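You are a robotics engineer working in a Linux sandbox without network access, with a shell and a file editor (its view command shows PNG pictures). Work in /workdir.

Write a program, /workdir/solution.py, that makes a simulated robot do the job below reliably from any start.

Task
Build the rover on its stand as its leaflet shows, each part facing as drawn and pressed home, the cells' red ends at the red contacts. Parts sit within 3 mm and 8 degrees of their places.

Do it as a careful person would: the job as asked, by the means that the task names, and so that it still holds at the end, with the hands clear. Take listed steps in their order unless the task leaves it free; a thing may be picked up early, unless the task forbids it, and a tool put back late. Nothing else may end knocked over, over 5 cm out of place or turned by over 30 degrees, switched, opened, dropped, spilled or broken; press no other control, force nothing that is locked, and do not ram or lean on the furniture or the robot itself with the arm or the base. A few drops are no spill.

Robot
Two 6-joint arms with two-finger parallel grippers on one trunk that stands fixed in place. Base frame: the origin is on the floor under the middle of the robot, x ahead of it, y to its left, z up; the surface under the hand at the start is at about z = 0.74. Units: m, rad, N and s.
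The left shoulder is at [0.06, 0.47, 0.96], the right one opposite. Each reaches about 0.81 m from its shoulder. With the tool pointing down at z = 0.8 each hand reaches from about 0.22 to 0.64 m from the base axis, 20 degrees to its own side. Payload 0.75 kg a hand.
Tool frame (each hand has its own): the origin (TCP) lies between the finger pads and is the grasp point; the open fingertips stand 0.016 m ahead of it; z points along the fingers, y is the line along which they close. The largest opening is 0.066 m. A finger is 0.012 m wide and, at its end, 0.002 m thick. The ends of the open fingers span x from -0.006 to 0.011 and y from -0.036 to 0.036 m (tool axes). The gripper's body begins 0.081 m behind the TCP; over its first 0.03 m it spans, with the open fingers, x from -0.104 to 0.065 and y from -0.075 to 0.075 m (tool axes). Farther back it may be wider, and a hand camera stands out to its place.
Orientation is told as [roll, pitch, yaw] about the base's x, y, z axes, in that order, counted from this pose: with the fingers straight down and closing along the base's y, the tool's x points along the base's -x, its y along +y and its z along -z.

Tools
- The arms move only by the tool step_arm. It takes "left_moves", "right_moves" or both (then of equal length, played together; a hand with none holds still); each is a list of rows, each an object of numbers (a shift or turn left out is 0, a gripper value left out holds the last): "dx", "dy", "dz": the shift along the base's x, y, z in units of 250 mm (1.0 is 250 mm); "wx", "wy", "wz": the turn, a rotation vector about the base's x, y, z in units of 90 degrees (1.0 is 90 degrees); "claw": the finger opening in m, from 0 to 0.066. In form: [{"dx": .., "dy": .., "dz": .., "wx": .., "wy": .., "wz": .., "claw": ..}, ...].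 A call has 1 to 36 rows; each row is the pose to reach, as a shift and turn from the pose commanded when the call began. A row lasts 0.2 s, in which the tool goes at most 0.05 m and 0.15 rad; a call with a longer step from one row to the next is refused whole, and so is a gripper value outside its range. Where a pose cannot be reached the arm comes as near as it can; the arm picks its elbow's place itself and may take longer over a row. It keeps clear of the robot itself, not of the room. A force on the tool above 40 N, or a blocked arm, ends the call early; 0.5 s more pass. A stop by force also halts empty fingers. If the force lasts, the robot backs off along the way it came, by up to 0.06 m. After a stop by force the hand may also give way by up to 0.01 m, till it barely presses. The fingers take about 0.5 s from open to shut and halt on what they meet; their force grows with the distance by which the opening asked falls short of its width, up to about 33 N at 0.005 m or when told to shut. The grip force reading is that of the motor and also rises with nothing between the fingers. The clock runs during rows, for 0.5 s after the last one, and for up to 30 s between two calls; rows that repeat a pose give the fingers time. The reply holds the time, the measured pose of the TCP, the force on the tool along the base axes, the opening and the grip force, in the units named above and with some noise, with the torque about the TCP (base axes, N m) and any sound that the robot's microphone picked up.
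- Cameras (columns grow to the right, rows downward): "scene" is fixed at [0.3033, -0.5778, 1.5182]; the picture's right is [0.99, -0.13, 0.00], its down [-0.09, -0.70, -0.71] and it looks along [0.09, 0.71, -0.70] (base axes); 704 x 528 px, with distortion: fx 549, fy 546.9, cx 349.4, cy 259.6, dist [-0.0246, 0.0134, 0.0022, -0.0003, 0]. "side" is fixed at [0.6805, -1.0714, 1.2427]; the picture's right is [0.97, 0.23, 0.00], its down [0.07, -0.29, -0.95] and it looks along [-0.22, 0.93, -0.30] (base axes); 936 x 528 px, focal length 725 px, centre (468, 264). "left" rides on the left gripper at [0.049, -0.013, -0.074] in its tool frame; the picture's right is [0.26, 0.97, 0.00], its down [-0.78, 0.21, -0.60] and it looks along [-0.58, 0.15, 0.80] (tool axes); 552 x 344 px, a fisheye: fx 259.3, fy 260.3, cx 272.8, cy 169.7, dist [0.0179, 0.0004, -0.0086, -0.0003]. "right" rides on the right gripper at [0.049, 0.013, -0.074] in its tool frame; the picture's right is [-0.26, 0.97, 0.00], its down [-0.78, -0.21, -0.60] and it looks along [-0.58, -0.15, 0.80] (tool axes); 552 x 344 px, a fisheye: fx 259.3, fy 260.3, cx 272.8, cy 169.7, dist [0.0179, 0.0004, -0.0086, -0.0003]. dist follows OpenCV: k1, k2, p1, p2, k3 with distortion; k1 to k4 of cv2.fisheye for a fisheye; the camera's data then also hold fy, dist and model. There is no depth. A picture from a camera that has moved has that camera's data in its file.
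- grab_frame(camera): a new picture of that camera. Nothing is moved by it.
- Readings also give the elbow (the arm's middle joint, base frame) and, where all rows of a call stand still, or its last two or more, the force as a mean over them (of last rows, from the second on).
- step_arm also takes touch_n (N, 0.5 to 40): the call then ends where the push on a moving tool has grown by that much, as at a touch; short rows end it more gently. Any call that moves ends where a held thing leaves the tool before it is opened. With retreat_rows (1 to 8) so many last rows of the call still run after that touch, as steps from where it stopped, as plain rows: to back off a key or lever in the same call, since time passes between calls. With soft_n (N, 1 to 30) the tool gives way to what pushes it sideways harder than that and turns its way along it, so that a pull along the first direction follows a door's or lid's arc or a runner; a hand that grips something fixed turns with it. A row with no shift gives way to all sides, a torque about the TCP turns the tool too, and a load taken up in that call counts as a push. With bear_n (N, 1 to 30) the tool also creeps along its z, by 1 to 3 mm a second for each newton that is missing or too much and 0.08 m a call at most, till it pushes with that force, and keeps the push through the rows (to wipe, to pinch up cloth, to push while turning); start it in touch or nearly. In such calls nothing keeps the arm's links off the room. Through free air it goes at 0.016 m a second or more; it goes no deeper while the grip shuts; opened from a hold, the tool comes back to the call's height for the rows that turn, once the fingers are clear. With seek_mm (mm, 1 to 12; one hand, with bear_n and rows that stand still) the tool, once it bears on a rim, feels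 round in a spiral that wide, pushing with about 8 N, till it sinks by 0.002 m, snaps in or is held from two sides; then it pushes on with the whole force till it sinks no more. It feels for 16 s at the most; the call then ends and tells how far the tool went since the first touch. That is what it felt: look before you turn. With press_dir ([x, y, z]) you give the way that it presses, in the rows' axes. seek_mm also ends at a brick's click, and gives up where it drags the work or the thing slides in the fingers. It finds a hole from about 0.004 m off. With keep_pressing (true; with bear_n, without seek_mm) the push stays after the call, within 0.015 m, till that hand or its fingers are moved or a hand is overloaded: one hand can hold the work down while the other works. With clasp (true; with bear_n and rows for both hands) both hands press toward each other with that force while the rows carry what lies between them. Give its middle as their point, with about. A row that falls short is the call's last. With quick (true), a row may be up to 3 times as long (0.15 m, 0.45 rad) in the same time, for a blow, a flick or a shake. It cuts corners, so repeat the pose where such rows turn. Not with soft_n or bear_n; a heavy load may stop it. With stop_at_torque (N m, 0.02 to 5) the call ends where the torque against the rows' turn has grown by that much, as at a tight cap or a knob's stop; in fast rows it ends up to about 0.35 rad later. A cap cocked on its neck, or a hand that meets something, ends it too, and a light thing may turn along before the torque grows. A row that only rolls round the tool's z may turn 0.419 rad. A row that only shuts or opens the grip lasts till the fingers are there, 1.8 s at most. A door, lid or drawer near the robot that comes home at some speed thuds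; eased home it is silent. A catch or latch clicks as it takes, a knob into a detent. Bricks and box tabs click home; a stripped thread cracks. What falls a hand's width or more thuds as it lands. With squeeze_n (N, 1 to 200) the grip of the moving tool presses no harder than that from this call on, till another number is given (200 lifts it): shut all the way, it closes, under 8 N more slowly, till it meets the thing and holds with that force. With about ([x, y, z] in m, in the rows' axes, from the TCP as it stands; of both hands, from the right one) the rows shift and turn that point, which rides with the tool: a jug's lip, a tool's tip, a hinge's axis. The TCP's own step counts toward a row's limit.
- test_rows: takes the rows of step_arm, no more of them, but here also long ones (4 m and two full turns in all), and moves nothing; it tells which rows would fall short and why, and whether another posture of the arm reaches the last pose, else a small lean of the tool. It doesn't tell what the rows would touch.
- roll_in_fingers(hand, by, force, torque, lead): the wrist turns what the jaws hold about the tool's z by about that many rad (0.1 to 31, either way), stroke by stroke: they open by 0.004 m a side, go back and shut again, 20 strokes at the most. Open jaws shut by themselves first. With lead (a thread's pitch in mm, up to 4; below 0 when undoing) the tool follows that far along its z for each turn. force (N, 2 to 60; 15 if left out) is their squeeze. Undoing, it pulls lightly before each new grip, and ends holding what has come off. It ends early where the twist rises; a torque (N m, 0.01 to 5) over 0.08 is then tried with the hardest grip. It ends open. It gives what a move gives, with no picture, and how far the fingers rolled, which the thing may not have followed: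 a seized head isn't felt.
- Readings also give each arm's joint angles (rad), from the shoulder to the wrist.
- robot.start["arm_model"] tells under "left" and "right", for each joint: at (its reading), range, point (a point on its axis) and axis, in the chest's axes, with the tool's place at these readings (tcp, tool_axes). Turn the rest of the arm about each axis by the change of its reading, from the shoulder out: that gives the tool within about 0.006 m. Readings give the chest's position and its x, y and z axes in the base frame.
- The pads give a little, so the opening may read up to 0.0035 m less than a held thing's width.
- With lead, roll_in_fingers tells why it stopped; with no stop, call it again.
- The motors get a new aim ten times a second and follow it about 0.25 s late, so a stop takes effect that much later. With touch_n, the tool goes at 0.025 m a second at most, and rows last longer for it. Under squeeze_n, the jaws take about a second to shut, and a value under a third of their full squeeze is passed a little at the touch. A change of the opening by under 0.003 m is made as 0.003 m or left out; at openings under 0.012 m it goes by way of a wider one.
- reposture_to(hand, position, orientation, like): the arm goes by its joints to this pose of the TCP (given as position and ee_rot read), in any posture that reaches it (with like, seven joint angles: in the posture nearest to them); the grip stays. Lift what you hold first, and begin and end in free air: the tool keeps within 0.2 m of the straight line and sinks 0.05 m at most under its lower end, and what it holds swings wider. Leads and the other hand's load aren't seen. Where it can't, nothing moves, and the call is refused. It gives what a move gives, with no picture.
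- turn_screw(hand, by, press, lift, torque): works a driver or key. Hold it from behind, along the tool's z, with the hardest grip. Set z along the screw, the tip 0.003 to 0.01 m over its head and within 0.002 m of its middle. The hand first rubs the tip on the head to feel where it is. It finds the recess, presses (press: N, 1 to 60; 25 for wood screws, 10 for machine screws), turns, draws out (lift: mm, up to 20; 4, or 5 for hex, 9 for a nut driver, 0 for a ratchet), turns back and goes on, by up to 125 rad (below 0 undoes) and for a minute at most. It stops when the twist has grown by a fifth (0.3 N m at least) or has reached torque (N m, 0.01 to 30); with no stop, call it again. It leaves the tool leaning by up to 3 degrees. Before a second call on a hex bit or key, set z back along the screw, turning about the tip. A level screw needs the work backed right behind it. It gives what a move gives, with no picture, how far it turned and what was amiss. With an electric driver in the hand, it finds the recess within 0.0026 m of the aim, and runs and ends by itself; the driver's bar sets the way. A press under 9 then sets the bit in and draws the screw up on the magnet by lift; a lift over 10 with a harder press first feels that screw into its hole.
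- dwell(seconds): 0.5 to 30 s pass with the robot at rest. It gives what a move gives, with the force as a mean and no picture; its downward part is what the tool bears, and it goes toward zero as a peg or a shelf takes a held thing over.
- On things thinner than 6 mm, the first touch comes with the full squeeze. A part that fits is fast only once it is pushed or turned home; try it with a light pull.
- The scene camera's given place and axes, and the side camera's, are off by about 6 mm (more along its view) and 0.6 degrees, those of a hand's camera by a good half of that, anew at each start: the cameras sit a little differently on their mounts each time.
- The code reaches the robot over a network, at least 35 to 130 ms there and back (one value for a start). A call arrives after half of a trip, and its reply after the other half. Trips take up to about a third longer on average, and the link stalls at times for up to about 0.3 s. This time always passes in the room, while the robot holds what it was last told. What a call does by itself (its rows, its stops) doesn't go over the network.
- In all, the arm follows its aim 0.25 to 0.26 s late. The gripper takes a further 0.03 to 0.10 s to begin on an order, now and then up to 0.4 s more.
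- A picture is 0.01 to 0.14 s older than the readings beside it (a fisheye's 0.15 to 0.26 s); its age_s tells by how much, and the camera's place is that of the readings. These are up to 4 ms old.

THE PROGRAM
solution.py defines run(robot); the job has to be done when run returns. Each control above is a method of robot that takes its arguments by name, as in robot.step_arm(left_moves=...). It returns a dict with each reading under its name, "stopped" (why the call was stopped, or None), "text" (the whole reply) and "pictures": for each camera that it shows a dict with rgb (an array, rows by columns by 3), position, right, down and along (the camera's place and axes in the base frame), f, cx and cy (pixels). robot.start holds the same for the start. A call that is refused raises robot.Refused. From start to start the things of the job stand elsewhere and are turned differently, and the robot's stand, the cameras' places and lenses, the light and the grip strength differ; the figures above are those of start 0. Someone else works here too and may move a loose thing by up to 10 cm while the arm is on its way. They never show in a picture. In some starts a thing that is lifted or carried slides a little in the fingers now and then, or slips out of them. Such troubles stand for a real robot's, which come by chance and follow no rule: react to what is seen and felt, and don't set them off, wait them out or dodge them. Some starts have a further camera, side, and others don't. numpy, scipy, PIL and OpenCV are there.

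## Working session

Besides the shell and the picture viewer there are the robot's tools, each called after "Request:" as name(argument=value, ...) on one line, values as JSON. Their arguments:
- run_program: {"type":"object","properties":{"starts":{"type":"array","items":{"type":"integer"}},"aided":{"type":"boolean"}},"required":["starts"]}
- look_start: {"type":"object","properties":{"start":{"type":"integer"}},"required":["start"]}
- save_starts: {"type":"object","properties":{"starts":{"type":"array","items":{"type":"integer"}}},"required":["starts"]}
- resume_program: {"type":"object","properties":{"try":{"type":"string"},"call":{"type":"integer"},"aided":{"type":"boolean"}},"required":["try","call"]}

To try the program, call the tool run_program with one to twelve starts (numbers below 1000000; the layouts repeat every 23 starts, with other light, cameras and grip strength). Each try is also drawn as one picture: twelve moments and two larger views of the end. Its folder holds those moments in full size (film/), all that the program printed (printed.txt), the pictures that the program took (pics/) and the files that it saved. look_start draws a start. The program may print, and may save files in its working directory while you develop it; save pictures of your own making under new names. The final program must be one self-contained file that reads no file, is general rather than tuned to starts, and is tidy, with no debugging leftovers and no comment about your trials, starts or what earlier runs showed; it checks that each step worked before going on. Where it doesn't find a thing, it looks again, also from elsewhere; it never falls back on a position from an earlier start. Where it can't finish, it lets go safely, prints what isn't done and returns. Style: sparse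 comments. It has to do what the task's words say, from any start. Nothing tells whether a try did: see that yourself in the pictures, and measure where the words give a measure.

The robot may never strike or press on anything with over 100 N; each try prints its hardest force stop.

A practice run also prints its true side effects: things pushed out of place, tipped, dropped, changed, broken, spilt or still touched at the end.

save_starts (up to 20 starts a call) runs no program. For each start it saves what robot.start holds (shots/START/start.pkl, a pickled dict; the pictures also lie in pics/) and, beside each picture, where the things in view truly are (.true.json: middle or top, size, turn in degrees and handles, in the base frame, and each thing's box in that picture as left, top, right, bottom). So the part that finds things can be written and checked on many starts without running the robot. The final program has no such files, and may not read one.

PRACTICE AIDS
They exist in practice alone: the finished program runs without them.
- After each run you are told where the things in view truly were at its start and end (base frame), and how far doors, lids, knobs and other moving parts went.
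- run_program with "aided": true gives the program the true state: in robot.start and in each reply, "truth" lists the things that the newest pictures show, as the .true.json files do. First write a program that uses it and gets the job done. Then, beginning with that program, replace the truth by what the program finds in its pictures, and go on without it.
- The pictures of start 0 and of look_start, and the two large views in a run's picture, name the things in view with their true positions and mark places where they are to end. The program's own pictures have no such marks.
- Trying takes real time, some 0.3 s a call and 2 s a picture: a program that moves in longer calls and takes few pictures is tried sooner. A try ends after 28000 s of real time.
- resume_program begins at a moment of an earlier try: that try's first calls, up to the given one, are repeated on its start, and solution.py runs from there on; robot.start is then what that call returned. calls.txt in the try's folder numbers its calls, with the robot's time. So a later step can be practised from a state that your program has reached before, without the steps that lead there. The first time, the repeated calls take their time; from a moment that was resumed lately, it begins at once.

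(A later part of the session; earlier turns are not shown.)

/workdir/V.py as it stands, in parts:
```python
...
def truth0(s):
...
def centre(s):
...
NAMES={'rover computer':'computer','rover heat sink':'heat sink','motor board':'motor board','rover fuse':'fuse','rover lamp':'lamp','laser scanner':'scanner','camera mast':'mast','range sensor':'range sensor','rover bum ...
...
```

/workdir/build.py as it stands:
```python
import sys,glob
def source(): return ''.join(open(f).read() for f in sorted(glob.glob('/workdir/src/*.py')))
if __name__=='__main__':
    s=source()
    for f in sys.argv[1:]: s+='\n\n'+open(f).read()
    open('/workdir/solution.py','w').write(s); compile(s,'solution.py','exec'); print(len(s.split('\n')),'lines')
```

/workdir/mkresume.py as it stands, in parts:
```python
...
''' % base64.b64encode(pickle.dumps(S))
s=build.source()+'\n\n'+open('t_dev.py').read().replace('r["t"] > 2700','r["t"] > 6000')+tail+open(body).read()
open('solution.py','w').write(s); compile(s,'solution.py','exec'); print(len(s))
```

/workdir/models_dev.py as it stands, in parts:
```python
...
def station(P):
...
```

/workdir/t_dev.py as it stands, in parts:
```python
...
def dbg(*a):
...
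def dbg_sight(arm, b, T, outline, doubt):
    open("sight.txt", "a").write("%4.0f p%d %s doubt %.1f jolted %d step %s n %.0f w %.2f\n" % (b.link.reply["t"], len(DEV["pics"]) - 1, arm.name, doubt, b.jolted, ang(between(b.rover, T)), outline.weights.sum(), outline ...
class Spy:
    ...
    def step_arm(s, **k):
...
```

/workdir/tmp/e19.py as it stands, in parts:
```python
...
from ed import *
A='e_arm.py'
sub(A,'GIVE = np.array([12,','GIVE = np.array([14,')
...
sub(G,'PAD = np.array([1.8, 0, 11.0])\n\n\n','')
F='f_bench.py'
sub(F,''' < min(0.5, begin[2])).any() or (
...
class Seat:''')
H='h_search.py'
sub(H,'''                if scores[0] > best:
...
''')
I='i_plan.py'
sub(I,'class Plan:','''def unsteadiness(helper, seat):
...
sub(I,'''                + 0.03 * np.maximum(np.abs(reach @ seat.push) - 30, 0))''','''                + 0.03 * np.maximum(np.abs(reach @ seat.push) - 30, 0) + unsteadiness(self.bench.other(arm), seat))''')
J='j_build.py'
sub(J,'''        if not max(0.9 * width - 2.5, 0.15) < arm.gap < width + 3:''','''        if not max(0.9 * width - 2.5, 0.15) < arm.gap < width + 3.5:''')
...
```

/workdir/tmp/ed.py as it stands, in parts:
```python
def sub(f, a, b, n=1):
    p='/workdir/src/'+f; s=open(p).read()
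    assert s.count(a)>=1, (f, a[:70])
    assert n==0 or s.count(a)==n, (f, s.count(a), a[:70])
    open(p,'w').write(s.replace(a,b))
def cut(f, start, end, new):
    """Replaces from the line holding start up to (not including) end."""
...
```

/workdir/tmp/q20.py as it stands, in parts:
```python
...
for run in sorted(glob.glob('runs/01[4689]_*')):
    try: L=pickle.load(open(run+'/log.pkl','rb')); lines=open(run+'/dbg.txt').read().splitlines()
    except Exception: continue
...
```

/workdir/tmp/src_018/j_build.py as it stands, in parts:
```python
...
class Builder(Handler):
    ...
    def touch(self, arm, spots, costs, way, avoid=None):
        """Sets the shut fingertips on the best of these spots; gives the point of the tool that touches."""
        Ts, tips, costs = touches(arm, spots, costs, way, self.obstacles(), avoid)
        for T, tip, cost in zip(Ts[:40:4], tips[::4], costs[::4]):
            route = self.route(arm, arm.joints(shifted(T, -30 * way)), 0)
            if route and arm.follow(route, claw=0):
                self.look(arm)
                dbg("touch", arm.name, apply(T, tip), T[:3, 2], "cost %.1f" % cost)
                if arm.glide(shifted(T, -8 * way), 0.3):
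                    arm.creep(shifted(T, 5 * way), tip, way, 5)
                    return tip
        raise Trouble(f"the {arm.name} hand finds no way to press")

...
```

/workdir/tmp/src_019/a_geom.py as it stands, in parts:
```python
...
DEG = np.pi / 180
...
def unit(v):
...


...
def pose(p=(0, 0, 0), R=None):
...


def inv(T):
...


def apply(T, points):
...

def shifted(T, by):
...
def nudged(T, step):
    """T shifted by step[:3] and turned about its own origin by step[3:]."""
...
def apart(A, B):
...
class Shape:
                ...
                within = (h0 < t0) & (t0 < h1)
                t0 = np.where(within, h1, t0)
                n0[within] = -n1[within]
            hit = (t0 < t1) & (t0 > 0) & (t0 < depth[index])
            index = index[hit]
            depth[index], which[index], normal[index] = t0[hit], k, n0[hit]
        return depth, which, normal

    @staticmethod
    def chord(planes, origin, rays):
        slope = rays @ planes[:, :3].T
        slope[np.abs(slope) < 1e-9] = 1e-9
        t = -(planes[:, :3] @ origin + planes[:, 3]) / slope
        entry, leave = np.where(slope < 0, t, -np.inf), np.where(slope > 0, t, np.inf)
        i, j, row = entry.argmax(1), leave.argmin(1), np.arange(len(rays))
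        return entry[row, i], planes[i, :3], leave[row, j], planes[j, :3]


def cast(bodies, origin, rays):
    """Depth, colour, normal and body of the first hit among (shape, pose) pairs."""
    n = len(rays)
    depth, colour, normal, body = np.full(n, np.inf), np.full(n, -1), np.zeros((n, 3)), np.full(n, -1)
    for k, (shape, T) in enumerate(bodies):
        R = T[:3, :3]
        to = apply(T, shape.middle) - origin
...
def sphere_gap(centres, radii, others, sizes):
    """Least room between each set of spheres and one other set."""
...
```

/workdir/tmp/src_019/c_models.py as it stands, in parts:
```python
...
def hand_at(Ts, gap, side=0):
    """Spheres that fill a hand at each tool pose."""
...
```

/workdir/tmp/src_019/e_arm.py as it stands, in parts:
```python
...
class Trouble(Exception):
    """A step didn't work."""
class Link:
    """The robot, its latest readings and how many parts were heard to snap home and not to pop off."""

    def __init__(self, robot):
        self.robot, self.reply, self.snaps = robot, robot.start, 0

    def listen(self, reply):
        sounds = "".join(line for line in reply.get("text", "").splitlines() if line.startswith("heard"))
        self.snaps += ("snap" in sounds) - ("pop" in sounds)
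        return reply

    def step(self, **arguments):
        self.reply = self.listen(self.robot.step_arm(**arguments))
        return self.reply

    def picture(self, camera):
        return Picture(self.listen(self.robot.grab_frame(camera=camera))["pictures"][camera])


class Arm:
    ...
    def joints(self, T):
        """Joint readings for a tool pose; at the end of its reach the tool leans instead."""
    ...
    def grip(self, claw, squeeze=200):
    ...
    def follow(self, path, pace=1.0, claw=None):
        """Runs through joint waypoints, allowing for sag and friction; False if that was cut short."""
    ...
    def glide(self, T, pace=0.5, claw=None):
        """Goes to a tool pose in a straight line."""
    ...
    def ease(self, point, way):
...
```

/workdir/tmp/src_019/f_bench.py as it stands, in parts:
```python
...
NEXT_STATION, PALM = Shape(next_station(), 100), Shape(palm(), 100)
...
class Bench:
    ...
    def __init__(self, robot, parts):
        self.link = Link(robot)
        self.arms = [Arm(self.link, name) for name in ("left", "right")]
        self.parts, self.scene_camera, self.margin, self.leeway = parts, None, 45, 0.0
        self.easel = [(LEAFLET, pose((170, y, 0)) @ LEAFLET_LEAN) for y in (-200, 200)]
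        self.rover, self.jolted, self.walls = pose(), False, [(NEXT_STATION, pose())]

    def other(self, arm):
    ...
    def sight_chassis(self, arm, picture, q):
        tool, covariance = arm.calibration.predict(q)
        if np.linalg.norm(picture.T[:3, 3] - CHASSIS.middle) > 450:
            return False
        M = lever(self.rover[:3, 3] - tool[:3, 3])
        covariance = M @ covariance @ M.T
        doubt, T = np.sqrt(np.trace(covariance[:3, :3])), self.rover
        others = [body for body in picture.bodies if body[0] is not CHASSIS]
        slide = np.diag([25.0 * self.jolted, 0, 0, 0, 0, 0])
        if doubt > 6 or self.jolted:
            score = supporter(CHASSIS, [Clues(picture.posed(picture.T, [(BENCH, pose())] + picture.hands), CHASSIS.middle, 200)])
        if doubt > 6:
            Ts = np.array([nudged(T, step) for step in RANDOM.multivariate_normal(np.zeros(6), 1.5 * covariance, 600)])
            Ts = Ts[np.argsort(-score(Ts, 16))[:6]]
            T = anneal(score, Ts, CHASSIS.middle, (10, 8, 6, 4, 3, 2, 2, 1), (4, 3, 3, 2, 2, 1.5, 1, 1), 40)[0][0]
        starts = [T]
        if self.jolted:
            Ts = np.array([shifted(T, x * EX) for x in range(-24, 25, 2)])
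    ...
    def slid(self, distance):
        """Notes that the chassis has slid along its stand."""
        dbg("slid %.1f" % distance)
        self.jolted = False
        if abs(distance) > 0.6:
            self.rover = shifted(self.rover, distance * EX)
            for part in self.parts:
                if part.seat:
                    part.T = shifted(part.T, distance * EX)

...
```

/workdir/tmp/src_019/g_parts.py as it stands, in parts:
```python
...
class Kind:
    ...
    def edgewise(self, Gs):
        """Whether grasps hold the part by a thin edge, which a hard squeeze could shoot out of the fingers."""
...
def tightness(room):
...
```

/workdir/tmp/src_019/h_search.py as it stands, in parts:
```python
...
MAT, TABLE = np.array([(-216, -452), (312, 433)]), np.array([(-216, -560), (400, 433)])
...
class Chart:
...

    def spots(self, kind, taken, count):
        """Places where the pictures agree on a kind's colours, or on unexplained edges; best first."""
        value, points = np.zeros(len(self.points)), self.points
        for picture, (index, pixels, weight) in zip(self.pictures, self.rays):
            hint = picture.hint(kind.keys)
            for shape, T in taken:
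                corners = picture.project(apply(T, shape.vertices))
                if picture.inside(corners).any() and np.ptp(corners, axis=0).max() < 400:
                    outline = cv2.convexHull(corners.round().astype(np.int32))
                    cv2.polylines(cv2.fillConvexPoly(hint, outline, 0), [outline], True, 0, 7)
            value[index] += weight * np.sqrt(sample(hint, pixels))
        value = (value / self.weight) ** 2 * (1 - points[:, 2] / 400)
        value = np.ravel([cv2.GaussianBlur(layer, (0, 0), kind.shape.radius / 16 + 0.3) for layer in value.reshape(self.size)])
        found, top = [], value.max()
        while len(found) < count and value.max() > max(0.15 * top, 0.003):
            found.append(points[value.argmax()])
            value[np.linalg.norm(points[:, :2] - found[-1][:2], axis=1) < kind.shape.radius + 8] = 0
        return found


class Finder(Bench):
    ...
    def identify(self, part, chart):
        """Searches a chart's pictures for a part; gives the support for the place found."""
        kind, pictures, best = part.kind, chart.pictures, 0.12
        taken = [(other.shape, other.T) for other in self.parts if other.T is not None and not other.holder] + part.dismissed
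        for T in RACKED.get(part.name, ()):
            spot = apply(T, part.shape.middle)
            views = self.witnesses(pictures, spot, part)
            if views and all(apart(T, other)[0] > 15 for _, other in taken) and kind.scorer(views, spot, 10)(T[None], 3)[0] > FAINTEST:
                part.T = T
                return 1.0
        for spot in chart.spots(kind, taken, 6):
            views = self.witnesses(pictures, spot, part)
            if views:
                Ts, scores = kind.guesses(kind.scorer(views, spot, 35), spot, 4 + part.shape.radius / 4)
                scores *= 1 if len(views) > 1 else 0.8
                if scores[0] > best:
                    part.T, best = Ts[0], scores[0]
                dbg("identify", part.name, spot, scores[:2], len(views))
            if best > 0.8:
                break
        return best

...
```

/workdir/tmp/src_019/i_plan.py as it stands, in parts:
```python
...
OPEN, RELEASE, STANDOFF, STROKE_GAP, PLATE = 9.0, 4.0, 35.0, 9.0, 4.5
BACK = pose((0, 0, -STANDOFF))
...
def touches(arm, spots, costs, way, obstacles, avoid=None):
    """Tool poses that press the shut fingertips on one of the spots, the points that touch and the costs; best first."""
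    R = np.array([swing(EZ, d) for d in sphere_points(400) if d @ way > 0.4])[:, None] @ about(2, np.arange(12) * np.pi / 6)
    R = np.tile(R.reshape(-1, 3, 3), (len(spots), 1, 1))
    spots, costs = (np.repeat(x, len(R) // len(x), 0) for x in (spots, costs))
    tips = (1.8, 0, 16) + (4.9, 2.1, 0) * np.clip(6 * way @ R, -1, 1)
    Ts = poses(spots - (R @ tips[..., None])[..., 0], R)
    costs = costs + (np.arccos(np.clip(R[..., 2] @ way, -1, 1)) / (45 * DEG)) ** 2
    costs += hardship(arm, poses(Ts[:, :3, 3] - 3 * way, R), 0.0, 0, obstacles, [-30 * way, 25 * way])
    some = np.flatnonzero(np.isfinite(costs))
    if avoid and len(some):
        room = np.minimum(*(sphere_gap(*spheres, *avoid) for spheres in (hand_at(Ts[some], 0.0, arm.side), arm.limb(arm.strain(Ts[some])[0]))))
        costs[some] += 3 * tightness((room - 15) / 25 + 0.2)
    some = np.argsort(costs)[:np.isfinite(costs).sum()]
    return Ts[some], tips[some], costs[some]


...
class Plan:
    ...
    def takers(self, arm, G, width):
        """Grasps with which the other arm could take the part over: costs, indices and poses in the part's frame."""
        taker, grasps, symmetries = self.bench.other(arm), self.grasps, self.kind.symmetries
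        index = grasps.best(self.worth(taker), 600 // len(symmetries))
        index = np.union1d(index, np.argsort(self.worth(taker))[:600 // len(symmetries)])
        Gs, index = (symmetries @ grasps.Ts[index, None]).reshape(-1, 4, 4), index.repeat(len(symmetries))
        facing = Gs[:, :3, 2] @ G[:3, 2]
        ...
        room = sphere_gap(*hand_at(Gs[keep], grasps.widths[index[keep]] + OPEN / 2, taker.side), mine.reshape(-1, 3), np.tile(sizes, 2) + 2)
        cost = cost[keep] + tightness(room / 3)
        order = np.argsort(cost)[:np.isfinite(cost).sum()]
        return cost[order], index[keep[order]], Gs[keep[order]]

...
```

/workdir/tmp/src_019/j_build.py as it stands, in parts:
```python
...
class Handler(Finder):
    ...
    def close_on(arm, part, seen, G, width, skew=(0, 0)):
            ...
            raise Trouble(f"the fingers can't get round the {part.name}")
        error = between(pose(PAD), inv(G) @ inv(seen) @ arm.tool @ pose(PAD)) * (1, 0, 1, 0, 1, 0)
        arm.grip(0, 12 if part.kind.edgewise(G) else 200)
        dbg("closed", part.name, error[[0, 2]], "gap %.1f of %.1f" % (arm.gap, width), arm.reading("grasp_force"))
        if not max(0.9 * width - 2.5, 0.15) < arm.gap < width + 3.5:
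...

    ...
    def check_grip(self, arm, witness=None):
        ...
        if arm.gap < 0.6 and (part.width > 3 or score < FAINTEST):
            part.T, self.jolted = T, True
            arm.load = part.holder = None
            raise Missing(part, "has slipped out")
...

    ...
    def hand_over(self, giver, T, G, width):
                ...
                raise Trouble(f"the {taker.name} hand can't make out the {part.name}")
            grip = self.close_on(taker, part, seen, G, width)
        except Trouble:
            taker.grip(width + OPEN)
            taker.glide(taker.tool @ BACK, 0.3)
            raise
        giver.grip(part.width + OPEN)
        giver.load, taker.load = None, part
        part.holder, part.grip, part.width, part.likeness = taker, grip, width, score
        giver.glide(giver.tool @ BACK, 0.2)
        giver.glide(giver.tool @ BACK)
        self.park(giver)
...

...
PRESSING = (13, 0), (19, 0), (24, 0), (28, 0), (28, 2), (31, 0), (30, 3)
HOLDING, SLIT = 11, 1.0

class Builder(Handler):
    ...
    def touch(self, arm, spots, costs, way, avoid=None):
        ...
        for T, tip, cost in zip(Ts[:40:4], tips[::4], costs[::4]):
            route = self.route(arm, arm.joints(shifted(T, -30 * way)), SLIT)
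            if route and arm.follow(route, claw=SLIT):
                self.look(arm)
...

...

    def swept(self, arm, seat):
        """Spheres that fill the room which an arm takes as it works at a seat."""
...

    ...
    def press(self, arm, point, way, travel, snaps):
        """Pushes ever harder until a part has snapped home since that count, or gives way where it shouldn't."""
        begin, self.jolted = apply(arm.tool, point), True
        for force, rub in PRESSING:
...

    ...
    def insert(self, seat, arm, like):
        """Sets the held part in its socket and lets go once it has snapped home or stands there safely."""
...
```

```bash
cd /workdir && export OMP_NUM_THREADS=1 && cat tmp/ed.py && grep -n "def unit" -A3 src/a_geom.py && grep -n "jolted" src/*.py t_dev.py | cut -c1-140 && cat > tmp/e20.py <<'E'
from ed import *
J,I,H,F,A='j_build.py','i_plan.py','h_search.py','f_bench.py','e_arm.py'
sub(A,'''    """The robot, its latest readings and how many parts were heard to snap home and not to pop off."""''',
'''    """The robot, its latest readings, the count of parts heard to snap home, and whether the chassis may have slid."""''')
sub(A,'self.robot, self.reply, self.snaps = robot, robot.start, 0','self.robot, self.reply, self.snaps, self.jolted = robot, robot.start, 0, False')
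sub(A,'''        self.reply = self.listen(self.robot.step_arm(**arguments))
''','''        self.reply = self.listen(self.robot.step_arm(**arguments))
        self.jolted |= bool(self.reply["stopped"])
''')
sub(F,'self.rover, self.jolted, self.walls = pose(), False, [(NEXT_STATION, pose())]','self.rover, self.walls = pose(), [(NEXT_STATION, pose())]')
sub(F,'''        slide = np.diag([25.0 * self.jolted, 0, 0, 0, 0, 0])
''','''        jolted = self.link.jolted and doubt < 6
        slide = np.diag([25.0 * jolted, 0, 0, 0, 0, 0])
''')
s=open('/workdir/src/'+F).read(); s=s.replace('        self.jolted = False','        self.link.jolted = False').replace('self.jolted','jolted'); open('/workdir/src/'+F,'w').write(s)
sub(J,'''            part.T, self.jolted = T, True
''','''            part.T = T
''')
sub(J,'begin, self.jolted = apply(arm.tool, point), True','begin, self.link.jolted = apply(arm.tool, point), True')
# hand-over
sub(J,'''    @staticmethod
    def close_on(arm, part, seen, G, width, skew=(0, 0)):''','''    @staticmethod
    def pinch(arm, part, G):
        arm.grip(0, 12 if part.kind.edgewise(G) else 200)

    def close_on(self, arm, part, seen, G, width, skew=(0, 0)):''')
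sub(J,'''(1, 0, 1, 0, 1, 0)
        arm.grip(0, 12 if part.kind.edgewise(G) else 200)
''','''(1, 0, 1, 0, 1, 0)
        self.pinch(arm, part, G)
''')
sub(J,'''            grip = self.close_on(taker, part, seen, G, width)
        except Trouble:
            taker.grip(width + OPEN)
            taker.glide(taker.tool @ BACK, 0.3)
            raise
        giver.grip(part.width + OPEN)
''','''            grip = self.close_on(taker, part, seen, G, width)
            giver.grip(part.width + OPEN)
            if giver.gap < part.width + OPEN / 2:
                self.pinch(giver, part, inv(part.grip))
                raise Trouble("the fingers are in each other's way")
        except Trouble:
            taker.grip(width + OPEN)
            taker.glide(taker.tool @ BACK, 0.3)
            raise
''')
sub(I,'''        cost = cost[keep] + tightness(room / 3)
''','''        # Jaws that close the same way must not reach in between each other.
        mine, sizes = hand_at(G, np.array(0.0), arm.side)
        nested = (np.abs(Gs[keep, :3, 1] @ G[:3, 1]) > 0.6) & (sphere_gap(*hand_at(Gs[keep], np.array(0.0), taker.side), mine, sizes) < 3)
        cost = cost[keep] + tightness(~nested * room / 3)
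''')
# touches
sub(I,'''    R = np.tile(R.reshape(-1, 3, 3), (len(spots), 1, 1))
''','''    # Both fingers share the push: one alone, lying at a slant, digs in.
    R = np.tile(R[np.abs(R[..., 1] @ way) < 0.36], (len(spots), 1, 1))
''')
cut(J,'''    @staticmethod
    def lift_off''','    def swept','''    @staticmethod
    def lift_off(arm, point, way):
        """Takes the fingertips off again, standing them more upright where they cling."""
        arm.ease(point, way)
        begin = arm.tool @ pose(point)
        for turn in (0, 12, 24):
            T = nudged(begin, np.r_[0, 0, 0, unit(np.cross(begin[:3, 2], way)) * turn * DEG]) @ pose(-point)
            if turn:
                arm.glide(T, 0.2)
            arm.glide(shifted(T, -9 * way), 0.1)
            dbg("  lift", arm.name, turn, "%.1f" % apart(T, arm.tool)[0], arm.force)
            if apart(T, arm.tool)[0] > 6 or arm.force @ way < 4:
                break
        arm.glide(shifted(arm.tool, -22 * way), 0.2)

''')
sub(J,'HOLDING, SLIT = 11, 1.0','HOLDING = 9')
sub(J,'''arm.joints(shifted(T, -30 * way)), SLIT)
            if route and arm.follow(route, claw=SLIT):''','''arm.joints(shifted(T, -30 * way)), 0)
            if route and arm.follow(route, claw=0):''')
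# search
sub(H,'''    def spots(self, kind, taken, count):''','''    def spots(self, kind, taken):''')
sub(H,'''        found, top = [], value.max()
        while len(found) < count and value.max() > max(0.15 * top, 0.003):
            found.append(points[value.argmax()])
            value[np.linalg.norm(points[:, :2] - found[-1][:2], axis=1) < kind.shape.radius + 8] = 0
''','''        if not kind.keys:
            # Without a colour to go by, a part can't be told from the things of the next station.
            value[points[:, 1] < MAT[0, 1] - 15] = 0
        found, top = [], value.max()
        while len(found) < (6 if kind.keys else 10) and value.max() > max(0.15 * top, 0.003):
            found.append(points[value.argmax()])
            value[np.linalg.norm(points[:, :2] - found[-1][:2], axis=1) < min(kind.shape.radius + 8, 38)] = 0
''')
sub(H,'chart.spots(kind, taken, 6)','chart.spots(kind, taken)')
s=open('/workdir/t_dev.py').read().replace('b.jolted','b.link.jolted').replace('r["t"] > 2700','r["t"] > 3600'); open('/workdir/t_dev.py','w').write(s)
s=open('/workdir/mkresume.py').read().replace('> 2700','> 3600'); open('/workdir/mkresume.py','w').write(s)
E
cd tmp && python e20.py && cd .. && grep -n "jolted" src/*.py | cut -c1-150; cat tmp/dd.sh
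```

```text
def sub(f, a, b, n=1):
    p='/workdir/src/'+f; s=open(p).read()
    assert s.count(a)>=1, (f, a[:70])
    assert n==0 or s.count(a)==n, (f, s.count(a), a[:70])
    open(p,'w').write(s.replace(a,b))
def cut(f, start, end, new):
    """Replaces from the line holding start up to (not including) end."""
    p='/workdir/src/'+f; s=open(p).read(); i=s.index(start); j=len(s) if end is None else s.index(end,i+1)
    open(p,'w').write(s[:i]+new+s[j:])
23:def unit(v):
24-    v = np.asarray(v, float)
25-    return v / np.maximum(length(v), 1e-12)[..., None]
26-
src/f_bench.py:50:        self.rover, self.jolted, self.walls = pose(), False, [(NEXT_STATION, pose())]
src/f_bench.py:204:        slide = np.diag([25.0 * self.jolted, 0, 0, 0, 0, 0])
src/f_bench.py:205:        if doubt > 6 or self.jolted:
src/f_bench.py:212:        if self.jolted:
src/f_bench.py:215:        widths = (8, 5, 3, 2) if doubt > 2.5 or self.jolted else (4, 2)
src/f_bench.py:221:        if self.jolted:
src/f_bench.py:230:        self.jolted = False
src/j_build.py:93:            part.T, self.jolted = T, True
src/j_build.py:378:        begin, self.jolted = apply(arm.tool, point), True
t_dev.py:43:    open("sight.txt", "a").write("%4.0f p%d %s doubt %.1f jolted %d step %s n %.0f w %.2f\n" % (b.link.reply["t"], len(DEV["pics
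src/e_arm.py:96:        self.robot, self.reply, self.snaps, self.jolted = robot, robot.start, 0, False
src/e_arm.py:105:        self.jolted |= bool(self.reply["stopped"])
src/f_bench.py:204:        jolted = self.link.jolted and doubt < 6
src/f_bench.py:205:        slide = np.diag([25.0 * jolted, 0, 0, 0, 0, 0])
src/f_bench.py:206:        if doubt > 6 or jolted:
src/f_bench.py:213:        if jolted:
src/f_bench.py:216:        widths = (8, 5, 3, 2) if doubt > 2.5 or jolted else (4, 2)
src/f_bench.py:222:        if jolted:
src/f_bench.py:231:        self.link.jolted = False
src/j_build.py:387:        begin, self.link.jolted = apply(arm.tool, point), True
#!/bin/bash
# dd.sh RUN PIC : dry run into tmp/d_RUN.txt
cd /workdir; OMP_NUM_THREADS=1 timeout 560 python -u tmp/dry.py $1 $2 2>&1 | grep -v "  eyes" | cut -c1-160 > tmp/d_$1.txt
```

```bash
cd /workdir && grep -H "pop" runs/01[689]_*/dbg.txt | sed -E 's/runs\///; s/\/dbg.txt//; s/ +/ /g' | cut -c1-60,150-260; grep -h -o "heard: .*" runs/01[689]_*/dbg.txt | sort | uniq -c; (tmp/dd.sh 019_start15 19 &  tmp/dd.sh 019_start32 19; wait); grep -E "touch|hold|Trace|Error|!!" tmp/d_019_start15.txt tmp/d_019_start32.txt | cut -c1-150; tail -n 2 tmp/d_019_start15.txt tmp/d_019_start32.txt
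```

```text
016_start9:1469 c1004 p228 ~ stopped in row 3 (left hand): t commanded pose is now the measured one heard: pop | stopped in row 3 (left hand): the force on the tool passed
018_start9:1159 c750 p165 ~ None heard: pop
019_start25:1188 c768 p184 ~ stopped in row 4 (right hand): e commanded pose is now the measured one heard: pop | stopped in row 4 (right hand): the force on the tool pass
      1 heard: pop
      1 heard: pop | stopped in row 3 (left hand): the force on the tool passed its limit at 50 N (the readings are from after the stop); the commanded pose is now the measured one
      1 heard: pop | stopped in row 4 (right hand): the force on the tool passed its limit at 55 N (the readings are from after the stop); the commanded pose is now the measured one
    349 heard: snap
      8 heard: snap | stopped in row 3 (left hand): the arm was blocked; the commanded pose is now the measured one
      2 heard: snap | stopped in row 3 (right hand): the arm was blocked (hand on something outside); the commanded pose is now the measured one
     11 heard: snap | stopped in row 3 (right hand): the arm was blocked; the commanded pose is now the measured one
      1 heard: snap | stopped in row 4 (left hand): the arm was blocked (hand on something outside); the commanded pose is now the measured one
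      6 heard: snap | stopped in row 4 (left hand): the arm was blocked; the commanded pose is now the measured one
      4 heard: snap | stopped in row 4 (right hand): the arm was blocked; the commanded pose is now the measured one
      2 heard: snap | stopped in row 5 (left hand): the arm was blocked; the commanded pose is now the measured one
      2 heard: snap | stopped in row 5 (right hand): the arm was blocked; the commanded pose is now the measured one
      1 heard: thud
      1 heard: thud | stopped in row 10 (left hand): the held thing left the tool; the commanded pose is now the measured one
      1 heard: thud | stopped in row 15 (left hand): the held thing left the tool; the commanded pose is now the measured one
      1 heard: thud | stopped in row 16 (left hand): the held thing left the tool; the commanded pose is now the measured one
      1 heard: thud | stopped in row 20 (left hand): the held thing left the tool; the commanded pose is now the measured one
      1 heard: thud | stopped in row 7 (right hand): the held thing left the tool; the commanded pose is now the measured one
      1 heard: thud, thud | stopped in row 12 (right hand): the held thing left the tool; the commanded pose is now the measured one
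      1 heard: thud, thud | stopped in row 20 (right hand): the held thing left the tool; the commanded pose is now the measured one
tmp/d_019_start15.txt:Traceback (most recent call last):
tmp/d_019_start15.txt:ValueError: matmul: Input operand 1 does not have enough dimensions (has 0, gufunc core with signature (n?,k),(k,m?)->(n?,m?) re
tmp/d_019_start32.txt:Traceback (most recent call last):
tmp/d_019_start32.txt:ValueError: matmul: Input operand 1 does not have enough dimensions (has 0, gufunc core with signature (n?,k),(k,m?)->(n?,m?) re
==> tmp/d_019_start15.txt <==
               ~~~~~^~~
ValueError: matmul: Input operand 1 does not have enough dimensions (has 0, gufunc core with signature (n?,k),(k,m?)->(n?,m?) requires 1)

==> tmp/d_019_start32.txt <==
               ~~~~~^~~
ValueError: matmul: Input operand 1 does not have enough dimensions (has 0, gufunc core with signature (n?,k),(k,m?)->(n?,m?) requires 1)
```

```bash
cd /workdir && cat tmp/d_019_start15.txt | tail -20; cat tmp/dry.py
```

```text
    ~~~~~~~~~~~~^^^^^^^^^^^^^^^^^^^^^^^^^^^^^^^^^^^^^^^^^^^^^^^^^^^^^^^^^^^^^^^^^
  File "/workdir/src/j_build.py", line 188, in persist
    if step(part):
       ~~~~^^^^^^
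  File "/workdir/src/j_build.py", line 461, in advance
    self.obtain(Seating(self, part, seat))
    ~~~~~~~~~~~^^^^^^^^^^^^^^^^^^^^^^^^^^^
  File "/workdir/src/j_build.py", line 257, in obtain
    self.fetch(plan)
    ~~~~~~~~~~^^^^^^
  File "/workdir/src/j_build.py", line 70, in fetch
    part.grip = self.close_on(arm, part, seen, G, width, skew)
                ~~~~~~~~~~~~~^^^^^^^^^^^^^^^^^^^^^^^^^^^^^^^^^
  File "/workdir/tmp/dry.py", line 31, in close_on
    s.link.robot.want=width-.8; g=Builder.close_on(arm,part,seen,G,width,skew); s.link.robot.want=None; return g
                                  ~~~~~~~~~~~~~~~~^^^^^^^^^^^^^^^^^^^^^^^^^^^^
  File "/workdir/src/j_build.py", line 25, in close_on
    T = skewed(seen @ G, skew)
               ~~~~~^~~
ValueError: matmul: Input operand 1 does not have enough dimensions (has 0, gufunc core with signature (n?,k),(k,m?)->(n?,m?) requires 1)
exec(open('/workdir/V.py').read())
np.set_printoptions(precision=1)
QUIET=("lies",'  feel','  press','  eased','grip','watch','closed','peck','slid','after','steady')
B=None
def dbg(*a):
    if not str(a[0]).startswith(QUIET): print('%4.0f'%(B.link.reply['t'] if B else 0),*a)
def dbg_after(*a): pass
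class Kin:
    """Rows are followed exactly; the world is an oracle."""
    def __init__(s,b): s.b=b; s.cmd={a.name:a.motors.forward(a.aim) for a in b.arms}; s.r=dict(b.link.reply); s.r['t']=0; s.snap=False; s.want=None
    def step_arm(s,**k):
        r=s.r=dict(s.r); r['stopped']=None; r['text']='heard: snap'*s.snap; s.snap=False
        for a in s.b.arms:
            h=a.name
            if h+'_moves' in k:
                rows=k[h+'_moves']; assert len(rows)<=36; T0=P=s.cmd[h]; r['t']+=.6+.2*len(rows)
                for w in rows:
                    T=nudged(T0,row_step(w)); d=apart(P,T); assert d[0]<50 and d[1]<.15,d; P=T
                s.cmd[h]=T; qa=a.motors.solve(T)[0]; q=a.q; goal=qa+a.sag(qa+a.sag(qa)); pl=.8*a.play(goal); q=np.clip(q,goal-pl,goal+pl); T=a.motors.forward(q)
                if (qa>JOINT_RANGE[:,1]).any() or (qa<JOINT_RANGE[:,0]).any(): print('LIMIT',h,qa)
                r[h+'_position']=T[:3,3]/1000; r[h+'_ee_rot']=Rotation.from_matrix(T[:3,:3]@TOOL_DOWN).as_euler('xyz'); r[h+"_ft_force"]=r[h+"_torque"]=np.zeros(3)
                if 'claw' in rows[-1]: r[h+'_finger_gap']=rows[-1]['claw'] or (s.want or 0)/1000
        return r
class Seen: sighted=True
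class Dry(Builder):
    def look(s,arm,*but): s.jolted=False; return Seen
    def examine(s,part): pass
    @staticmethod
    def match(part,T,*a): return T,1.0
    def close_on(s,arm,part,seen,G,width,skew=(0,0)):
        s.link.robot.want=width-.8; g=Builder.close_on(arm,part,seen,G,width,skew); s.link.robot.want=None; return g
    def press(s,arm,*a): s.link.robot.snap=True; arm.grip(None)
def bench_at(run,i=18):
    L,b=bench_from(run,i,Dry)
    for a in b.arms: b.link.reply[a.name+"_ft_force"]=b.link.reply[a.name+"_torque"]=np.zeros(3); a.tare()
    b.link.robot=Kin(b); b.link.reply=b.link.robot.r; return b
if __name__=='__main__':
    B=bench_at(sys.argv[1],int(sys.argv[2]) if len(sys.argv)>2 else 18); t=time.time()
    for seat in SEATS:
        if not any(p.seat is seat for p in B.parts):
            try: B.fill(seat)
            except Trouble as e: print('GAVE UP',e); B.finish()
    print('cpu',time.time()-t,'t',B.link.reply['t'])
```

```bash
cd /workdir && sed -i 's/Builder.close_on(arm,part/Builder.close_on(s,arm,part/; s/s.jolted=False/s.link.jolted=False/' tmp/dry.py && (tmp/dd.sh 019_start15 19 &  tmp/dd.sh 019_start32 19; wait); grep -E "touch|hold|Trace|Error|!!|hand_over" tmp/d_019_start15.txt tmp/d_019_start32.txt | sed -E 's/np\.float64\(([0-9.]{1,4})[0-9e-]*\)/\1/g; s/ +/ /g' | cut -c12-150; tail -n 1 tmp/d_019_start15.txt tmp/d_019_start32.txt
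```

```text
tart15.txt: 104 next fuse right [('finish', inf), ('hand_over', 8.4)]
tart15.txt: 323 next motor board left [('finish', inf), ('hand_over', 11.0)]
tart15.txt: 450 touch right [ 74. 0. 101.5] [ 0.2 0.8 -0.5] cost 3.8 gap 0.0
tart15.txt: 459 hold
tart15.txt: 492 next range sensor left [('finish', inf), ('hand_over', 15.6), ('set_down', 13.2)]
tart15.txt: 527 next range sensor right [('finish', inf), ('hand_over', 7.4)]
tart15.txt: 579 touch right [ 74. 0. 101.5] [ 0.2 0.8 -0.5] cost 3.6 gap 0.0
tart15.txt: 588 hold
tart15.txt: 620 next mast right [('finish', inf), ('hand_over', 8.5)]
tart15.txt: 690 next wheel left [('finish', inf), ('hand_over', 7.7)]
tart32.txt: 186 next fuse left [('finish', inf), ('hand_over', 8.5)]
tart32.txt: 414 next motor board right [('finish', inf), ('hand_over', 8.9)]
tart32.txt: 544 touch right [ 74. 0. 101.5] [-0. 0.7 -0.7] cost 2.3 gap 0.0
tart32.txt: 552 hold
tart32.txt: 589 next mast right [('stroke', inf), ('hand_over', 21.0), ('set_down', 21.4)]
tart32.txt: 621 next mast left [('stroke', 11.8), ('hand_over', 23.5)]
tart32.txt: 675 next range sensor left [('finish', inf), ('hand_over', 15.9), ('set_down', 13.2)]
tart32.txt: 708 next range sensor left [('finish', inf), ('hand_over', 7.4)]
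tart32.txt: 748 touch left [ 74. 0. 101.5] [-0.1 -0.9 -0.5] cost 3.2 gap 0.0
tart32.txt: 756 hold
tart32.txt: 837 next wheel left [('finish', inf), ('hand_over', 7.8)]
tart32.txt: 919 next wheel left [('finish', inf), ('hand_over', 7.4), ('set_down', 6.5)]
tart32.txt: 957 !! no free way for the arm
tart32.txt: 957 !! no free way for the arm
==> tmp/d_019_start15.txt <==
cpu 49.73861908912659 t 885.8000000000002

==> tmp/d_019_start32.txt <==
cpu 72.87878274917603 t 1102.6000000000004
```

```bash
cd /workdir && grep -B4 -A6 "no free way" tmp/d_019_start32.txt | sed -E 's/np\.float64\(([0-9.]{1,4})[0-9e-]*\)/\1/g; s/ +/ /g' | cut -c1-150; for p in "018_start12 014_start6" "014_start20 016_start7" "014_start4 018_start13"; do for r in $p; do n=$(grep -m1 -E " (lies|pick|rake) " runs/$r/dbg.txt | sed -E 's/.* p([0-9]+) .*/\1/'); tmp/dd.sh $r $n & done; wait; for r in $p; do echo $r; grep -E "touch|no hold|Trace|Error|!!|GAVE|cpu" tmp/d_$r.txt | sed -E 's/ +/ /g'| cut -c1-120; done; done
```

```text
 906 pick wheel left cost 6.7 (0, 0) 55.4 [ 0. -0.7 -0.7] [0. 0. 0.] sunk 0.4 
 919 next wheel left [('finish', inf), ('hand_over', 7.4), ('set_down', 6.5)]
 940 pick wheel right cost 1.3 (0, 0) 55.4 [-0.4 -0.7 -0.6] [0. 0. 0.] sunk -1.2 
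 957 next wheel right [('finish', 0.9)]
 957 !! no free way for the arm
 957 next wheel right [('finish', 0.9)]
 957 !! no free way for the arm
 972 pick wheel right cost 0.6 (0, 0) 55.4 [-0.2 -0.9 -0.4] [0. 0. 0.] sunk -1.2 
 990 next wheel right [('finish', 0.4)]
1021 pick wheel left cost 1.2 (0, 0) 55.4 [ 0. -0.7 -0.7] [0. 0. 0.] sunk 0.4 
1036 next wheel left [('finish', 0.9)]
1063 pick wheel left cost 1.0 (0, 0) 55.4 [ 0. -0.9 -0.5] [0. 0. 0.] sunk 0.4 
1081 next wheel left [('finish', 0.4)]
018_start12
 76 !! the fuse can't be reached
 76 !! the fuse can't be reached
 446 touch left [ 74. 0. 101.5] [-0.1 -0.5 -0.9] cost 1.6 gap 0.0
 591 touch right [42.6 -7. 98.1] [ 0.2 0.8 -0.5] cost 5.3 gap 0.0
cpu 42.82668447494507 t 874.8000000000001
014_start6
 535 touch left [42.6 7. 98.1] [ 0.1 -0.9 -0.5] cost 5.3 gap 0.0
 627 touch right [ 74. 0. 101.5] [-0.3 0.1 -0.9] cost 1.4 gap 0.0
 679 !! no free way for the arm
cpu 42.75590920448303 t 906.8000000000004
014_start20
 474 !! the motor board can't be reached
 474 !! the motor board can't be reached
 474 !! the motor board can't be reached
 474 !! the motor board can't be reached
 474 !! the motor board can't be reached
 474 !! the motor board can't be reached
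 474 !! the motor board can't be reached
 474 !! the motor board can't be reached
 474 !! the motor board can't be reached
GAVE UP the motor board can't be reached
 481 !! the scanner can't be reached
 481 !! the scanner can't be reached
 481 !! the scanner can't be reached
 561 touch left [42.6 7. 98.1] [ 0.1 -0.9 -0.5] cost 5.4 gap 0.0
 657 touch right [ 74. 0. 101.5] [-0.1 0.4 -0.9] cost 1.9 gap 0.0
cpu 46.65190243721008 t 987.0000000000001
016_start7
 600 touch left [ 74. 0. 101.5] [ 0.1 -0.9 -0.5] cost 3.4 gap 0.0
 697 touch right [ 74. 0. 101.5] [ 0.1 0.3 -0.9] cost 1.5 gap 0.0
 935 !! the wheel doesn't go in
cpu 66.01211023330688 t 1142.6000000000004
014_start4
Traceback (most recent call last):
AttributeError: type object 'Seen' has no attribute 'T'
018_start13
 490 touch right [ 74. 0. 101.5] [ 0.1 0.6 -0.8] cost 2.5 gap 0.0
 581 touch right [ 74. 0. 101.5] [-0.1 0.8 -0.5] cost 3.6 gap 0.0
cpu 47.48888397216797 t 904.3999999999996
```

```bash
cd /workdir && export OMP_NUM_THREADS=1 && grep -B3 -A8 "doesn't go in" tmp/d_016_start7.txt | sed -E 's/np\.float64\(([0-9.]{1,4})[0-9e-]*\)/\1/g; s/ +/ /g' | cut -c1-150; grep -B3 -A14 -m1 "motor board can't" tmp/d_014_start20.txt | sed -E 's/np\.float64\(([0-9.]{1,4})[0-9e-]*\)/\1/g; s/ +/ /g' | cut -c1-150; python - <<'E'
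import sys; sys.path.insert(0,'/workdir')
from V import *
print(centre(20))
for t in truth0(20):
    if t['name'] in NAMES and 'wheel' not in t['name']: print(t['name'],np.array(t['centre'])*1000-centre(20),t.get('tilt'),t.get('turn'))
E
grep -E "motor board" runs/014_start20/dbg.txt | sed -E 's/np\.float64\(([0-9.]{1,4})[0-9e-]*\)/\1/g; s/ +/ /g' | cut -c1-150 | head -20
```

```text
 887 unsnapped wheel [ 2.8 0.4 2.7 0.1 -0.2 -0.1]
 910 unsnapped wheel [ 2.5 -0.3 2.7 0.1 -0.3 -0.1]
 934 unsnapped wheel [ 3.7 -0. 2.4 0.1 -0.2 -0.1]
 935 !! the wheel doesn't go in
 935 next wheel right [('finish', 0.5)]
 980 pick wheel left cost 6.7 (0, 0) 55.4 [ 0. -0.7 -0.7] [0. 0. 0.] sunk 0.4 
 993 next wheel left [('finish', inf), ('hand_over', 7.4), ('set_down', 5.9)]
1017 pick wheel right cost 0.6 (0, 0) 55.4 [-0.4 -0.9 0.4] [0. 0. 0.] sunk -1.2 
1033 next wheel right [('finish', 0.5)]
1063 pick wheel left cost 1.2 (0, 0) 55.4 [ 0. -0.7 -0.7] [0. 0. 0.] sunk 0.4 
1078 next wheel left [('finish', 0.9)]
1105 pick wheel left cost 1.0 (0, 0) 55.4 [ 0. -0.9 -0.5] [0. 0. 0.] sunk 0.4 
 413 next heat sink right [('finish', inf), ('hand_over', 11.2)]
 450 next heat sink left [('finish', 2.8)]
 474 rake motor board [254. 98.8 29.7] [(None, 25.0)]
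 474 !! the motor board can't be reached
 474 rake motor board [254. 98.8 29.7] [(None, 25.0)]
 474 !! the motor board can't be reached
 474 rake motor board [254. 98.8 29.7] [(None, 25.0)]
 474 !! the motor board can't be reached
 474 rake motor board [254. 98.8 29.7] [(None, 25.0)]
 474 !! the motor board can't be reached
 474 rake motor board [254. 98.8 29.7] [(None, 25.0)]
 474 !! the motor board can't be reached
 474 rake motor board [254. 98.8 29.7] [(None, 25.0)]
 474 !! the motor board can't be reached
 474 rake motor board [254. 98.8 29.7] [(None, 25.0)]
 474 !! the motor board can't be reached
 474 rake motor board [254. 98.8 29.7] [(None, 25.0)]
 474 !! the motor board can't be reached
[ 462. -121.  740.]
rover cell [-115.  161.   13.] 10 None
rover cell [-75. 161.  13.] 10 None
rover computer [-31. 357.   8.] 0 None
rover heat sink [ 46. -99.   8.] 0 None
motor board [ 31. 134.  12.] 93 None
rover fuse [-159.  -92.    3.] 90 None
rover lamp [ 234. -283.   12.] 0 None
rover lamp [-185. -134.   12.] 0 None
laser scanner [-160.   78.   18.] 0 None
camera mast [ -60. -119.    9.] 82 None
range sensor [  30. -288.    9.] 81 None
rover bumper [128. -70.  10.] 0 None
 82 c41 p17 identify motor board [244. 92. 30.] [0.3 0.2] 4
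 82 c41 p17 identify motor board [ 32. 132. 15.] [ 0.2 -0.1] 4
 82 c41 p17 identify motor board [ 260. -132. 30.] [0.2 0.2] 4
 82 c41 p17 identify motor board [-148. -464. 5.] [0.1 0.1] 4
 82 c41 p17 identify motor board [ -28. -464. 5.] [-0. -0.1] 4
 82 c41 p17 identify motor board [ 84. -464. 5.] [-0.3 -0.3] 4
1552 c1033 p160 examine motor board [0.2 0.2 0.2] [0.18] (3.21, 3.04)
1553 c1035 p161 examine motor board [0.2 0.2 0.2] [0.21] (6.75, 3.09)
1553 c1035 p161 !! the motor board isn't where it was seen
1563 c1041 p164 identify motor board [ 32. 136. 5.] [1. 0.6] 3
1574 c1045 p166 examine motor board [1.2 0.8 0.5] [0.54] (0.44, 0.04)
1574 c1045 p166 pick motor board left total 8.7 value 7.6 sweeps 1 (0, 0) 2.4 [-1. 0.3 0. ] [ 8.2 -0.3 8.7]
1590 c1057 p167 closed motor board [-2.4 0. ] gap 0.3 of 2.4 32.1
1594 c1059 p167 !! the motor board isn't between the fingers
1600 c1063 p169 examine motor board [1. 0.7 0.5] [0.71] (2.51, 0.01)
1600 c1063 p169 pick motor board left total 8.7 value 7.6 sweeps 1 (0, 0) 2.4 [-1. 0.3 0. ] [ 8.2 -0.3 8.7]
1617 c1075 p170 closed motor board [-2.1 -0.4] gap 0.3 of 2.4 31.6
1620 c1077 p170 !! the motor board isn't between the fingers
1626 c1081 p172 examine motor board [1. 0.7 0.5] [0.65] (1.75, 0.06)
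1626 c1081 p172 pick motor board left total 8.7 value 7.6 sweeps 1 (0, 0) 2.4 [-1. 0.3 0. ] [ 8.2 -0.3 8.7]
```

```bash
cd /workdir && python build.py t_dev.py && rm -rf tmp/src_022 && cp -r src tmp/src_022
```

```text
2790 lines
```

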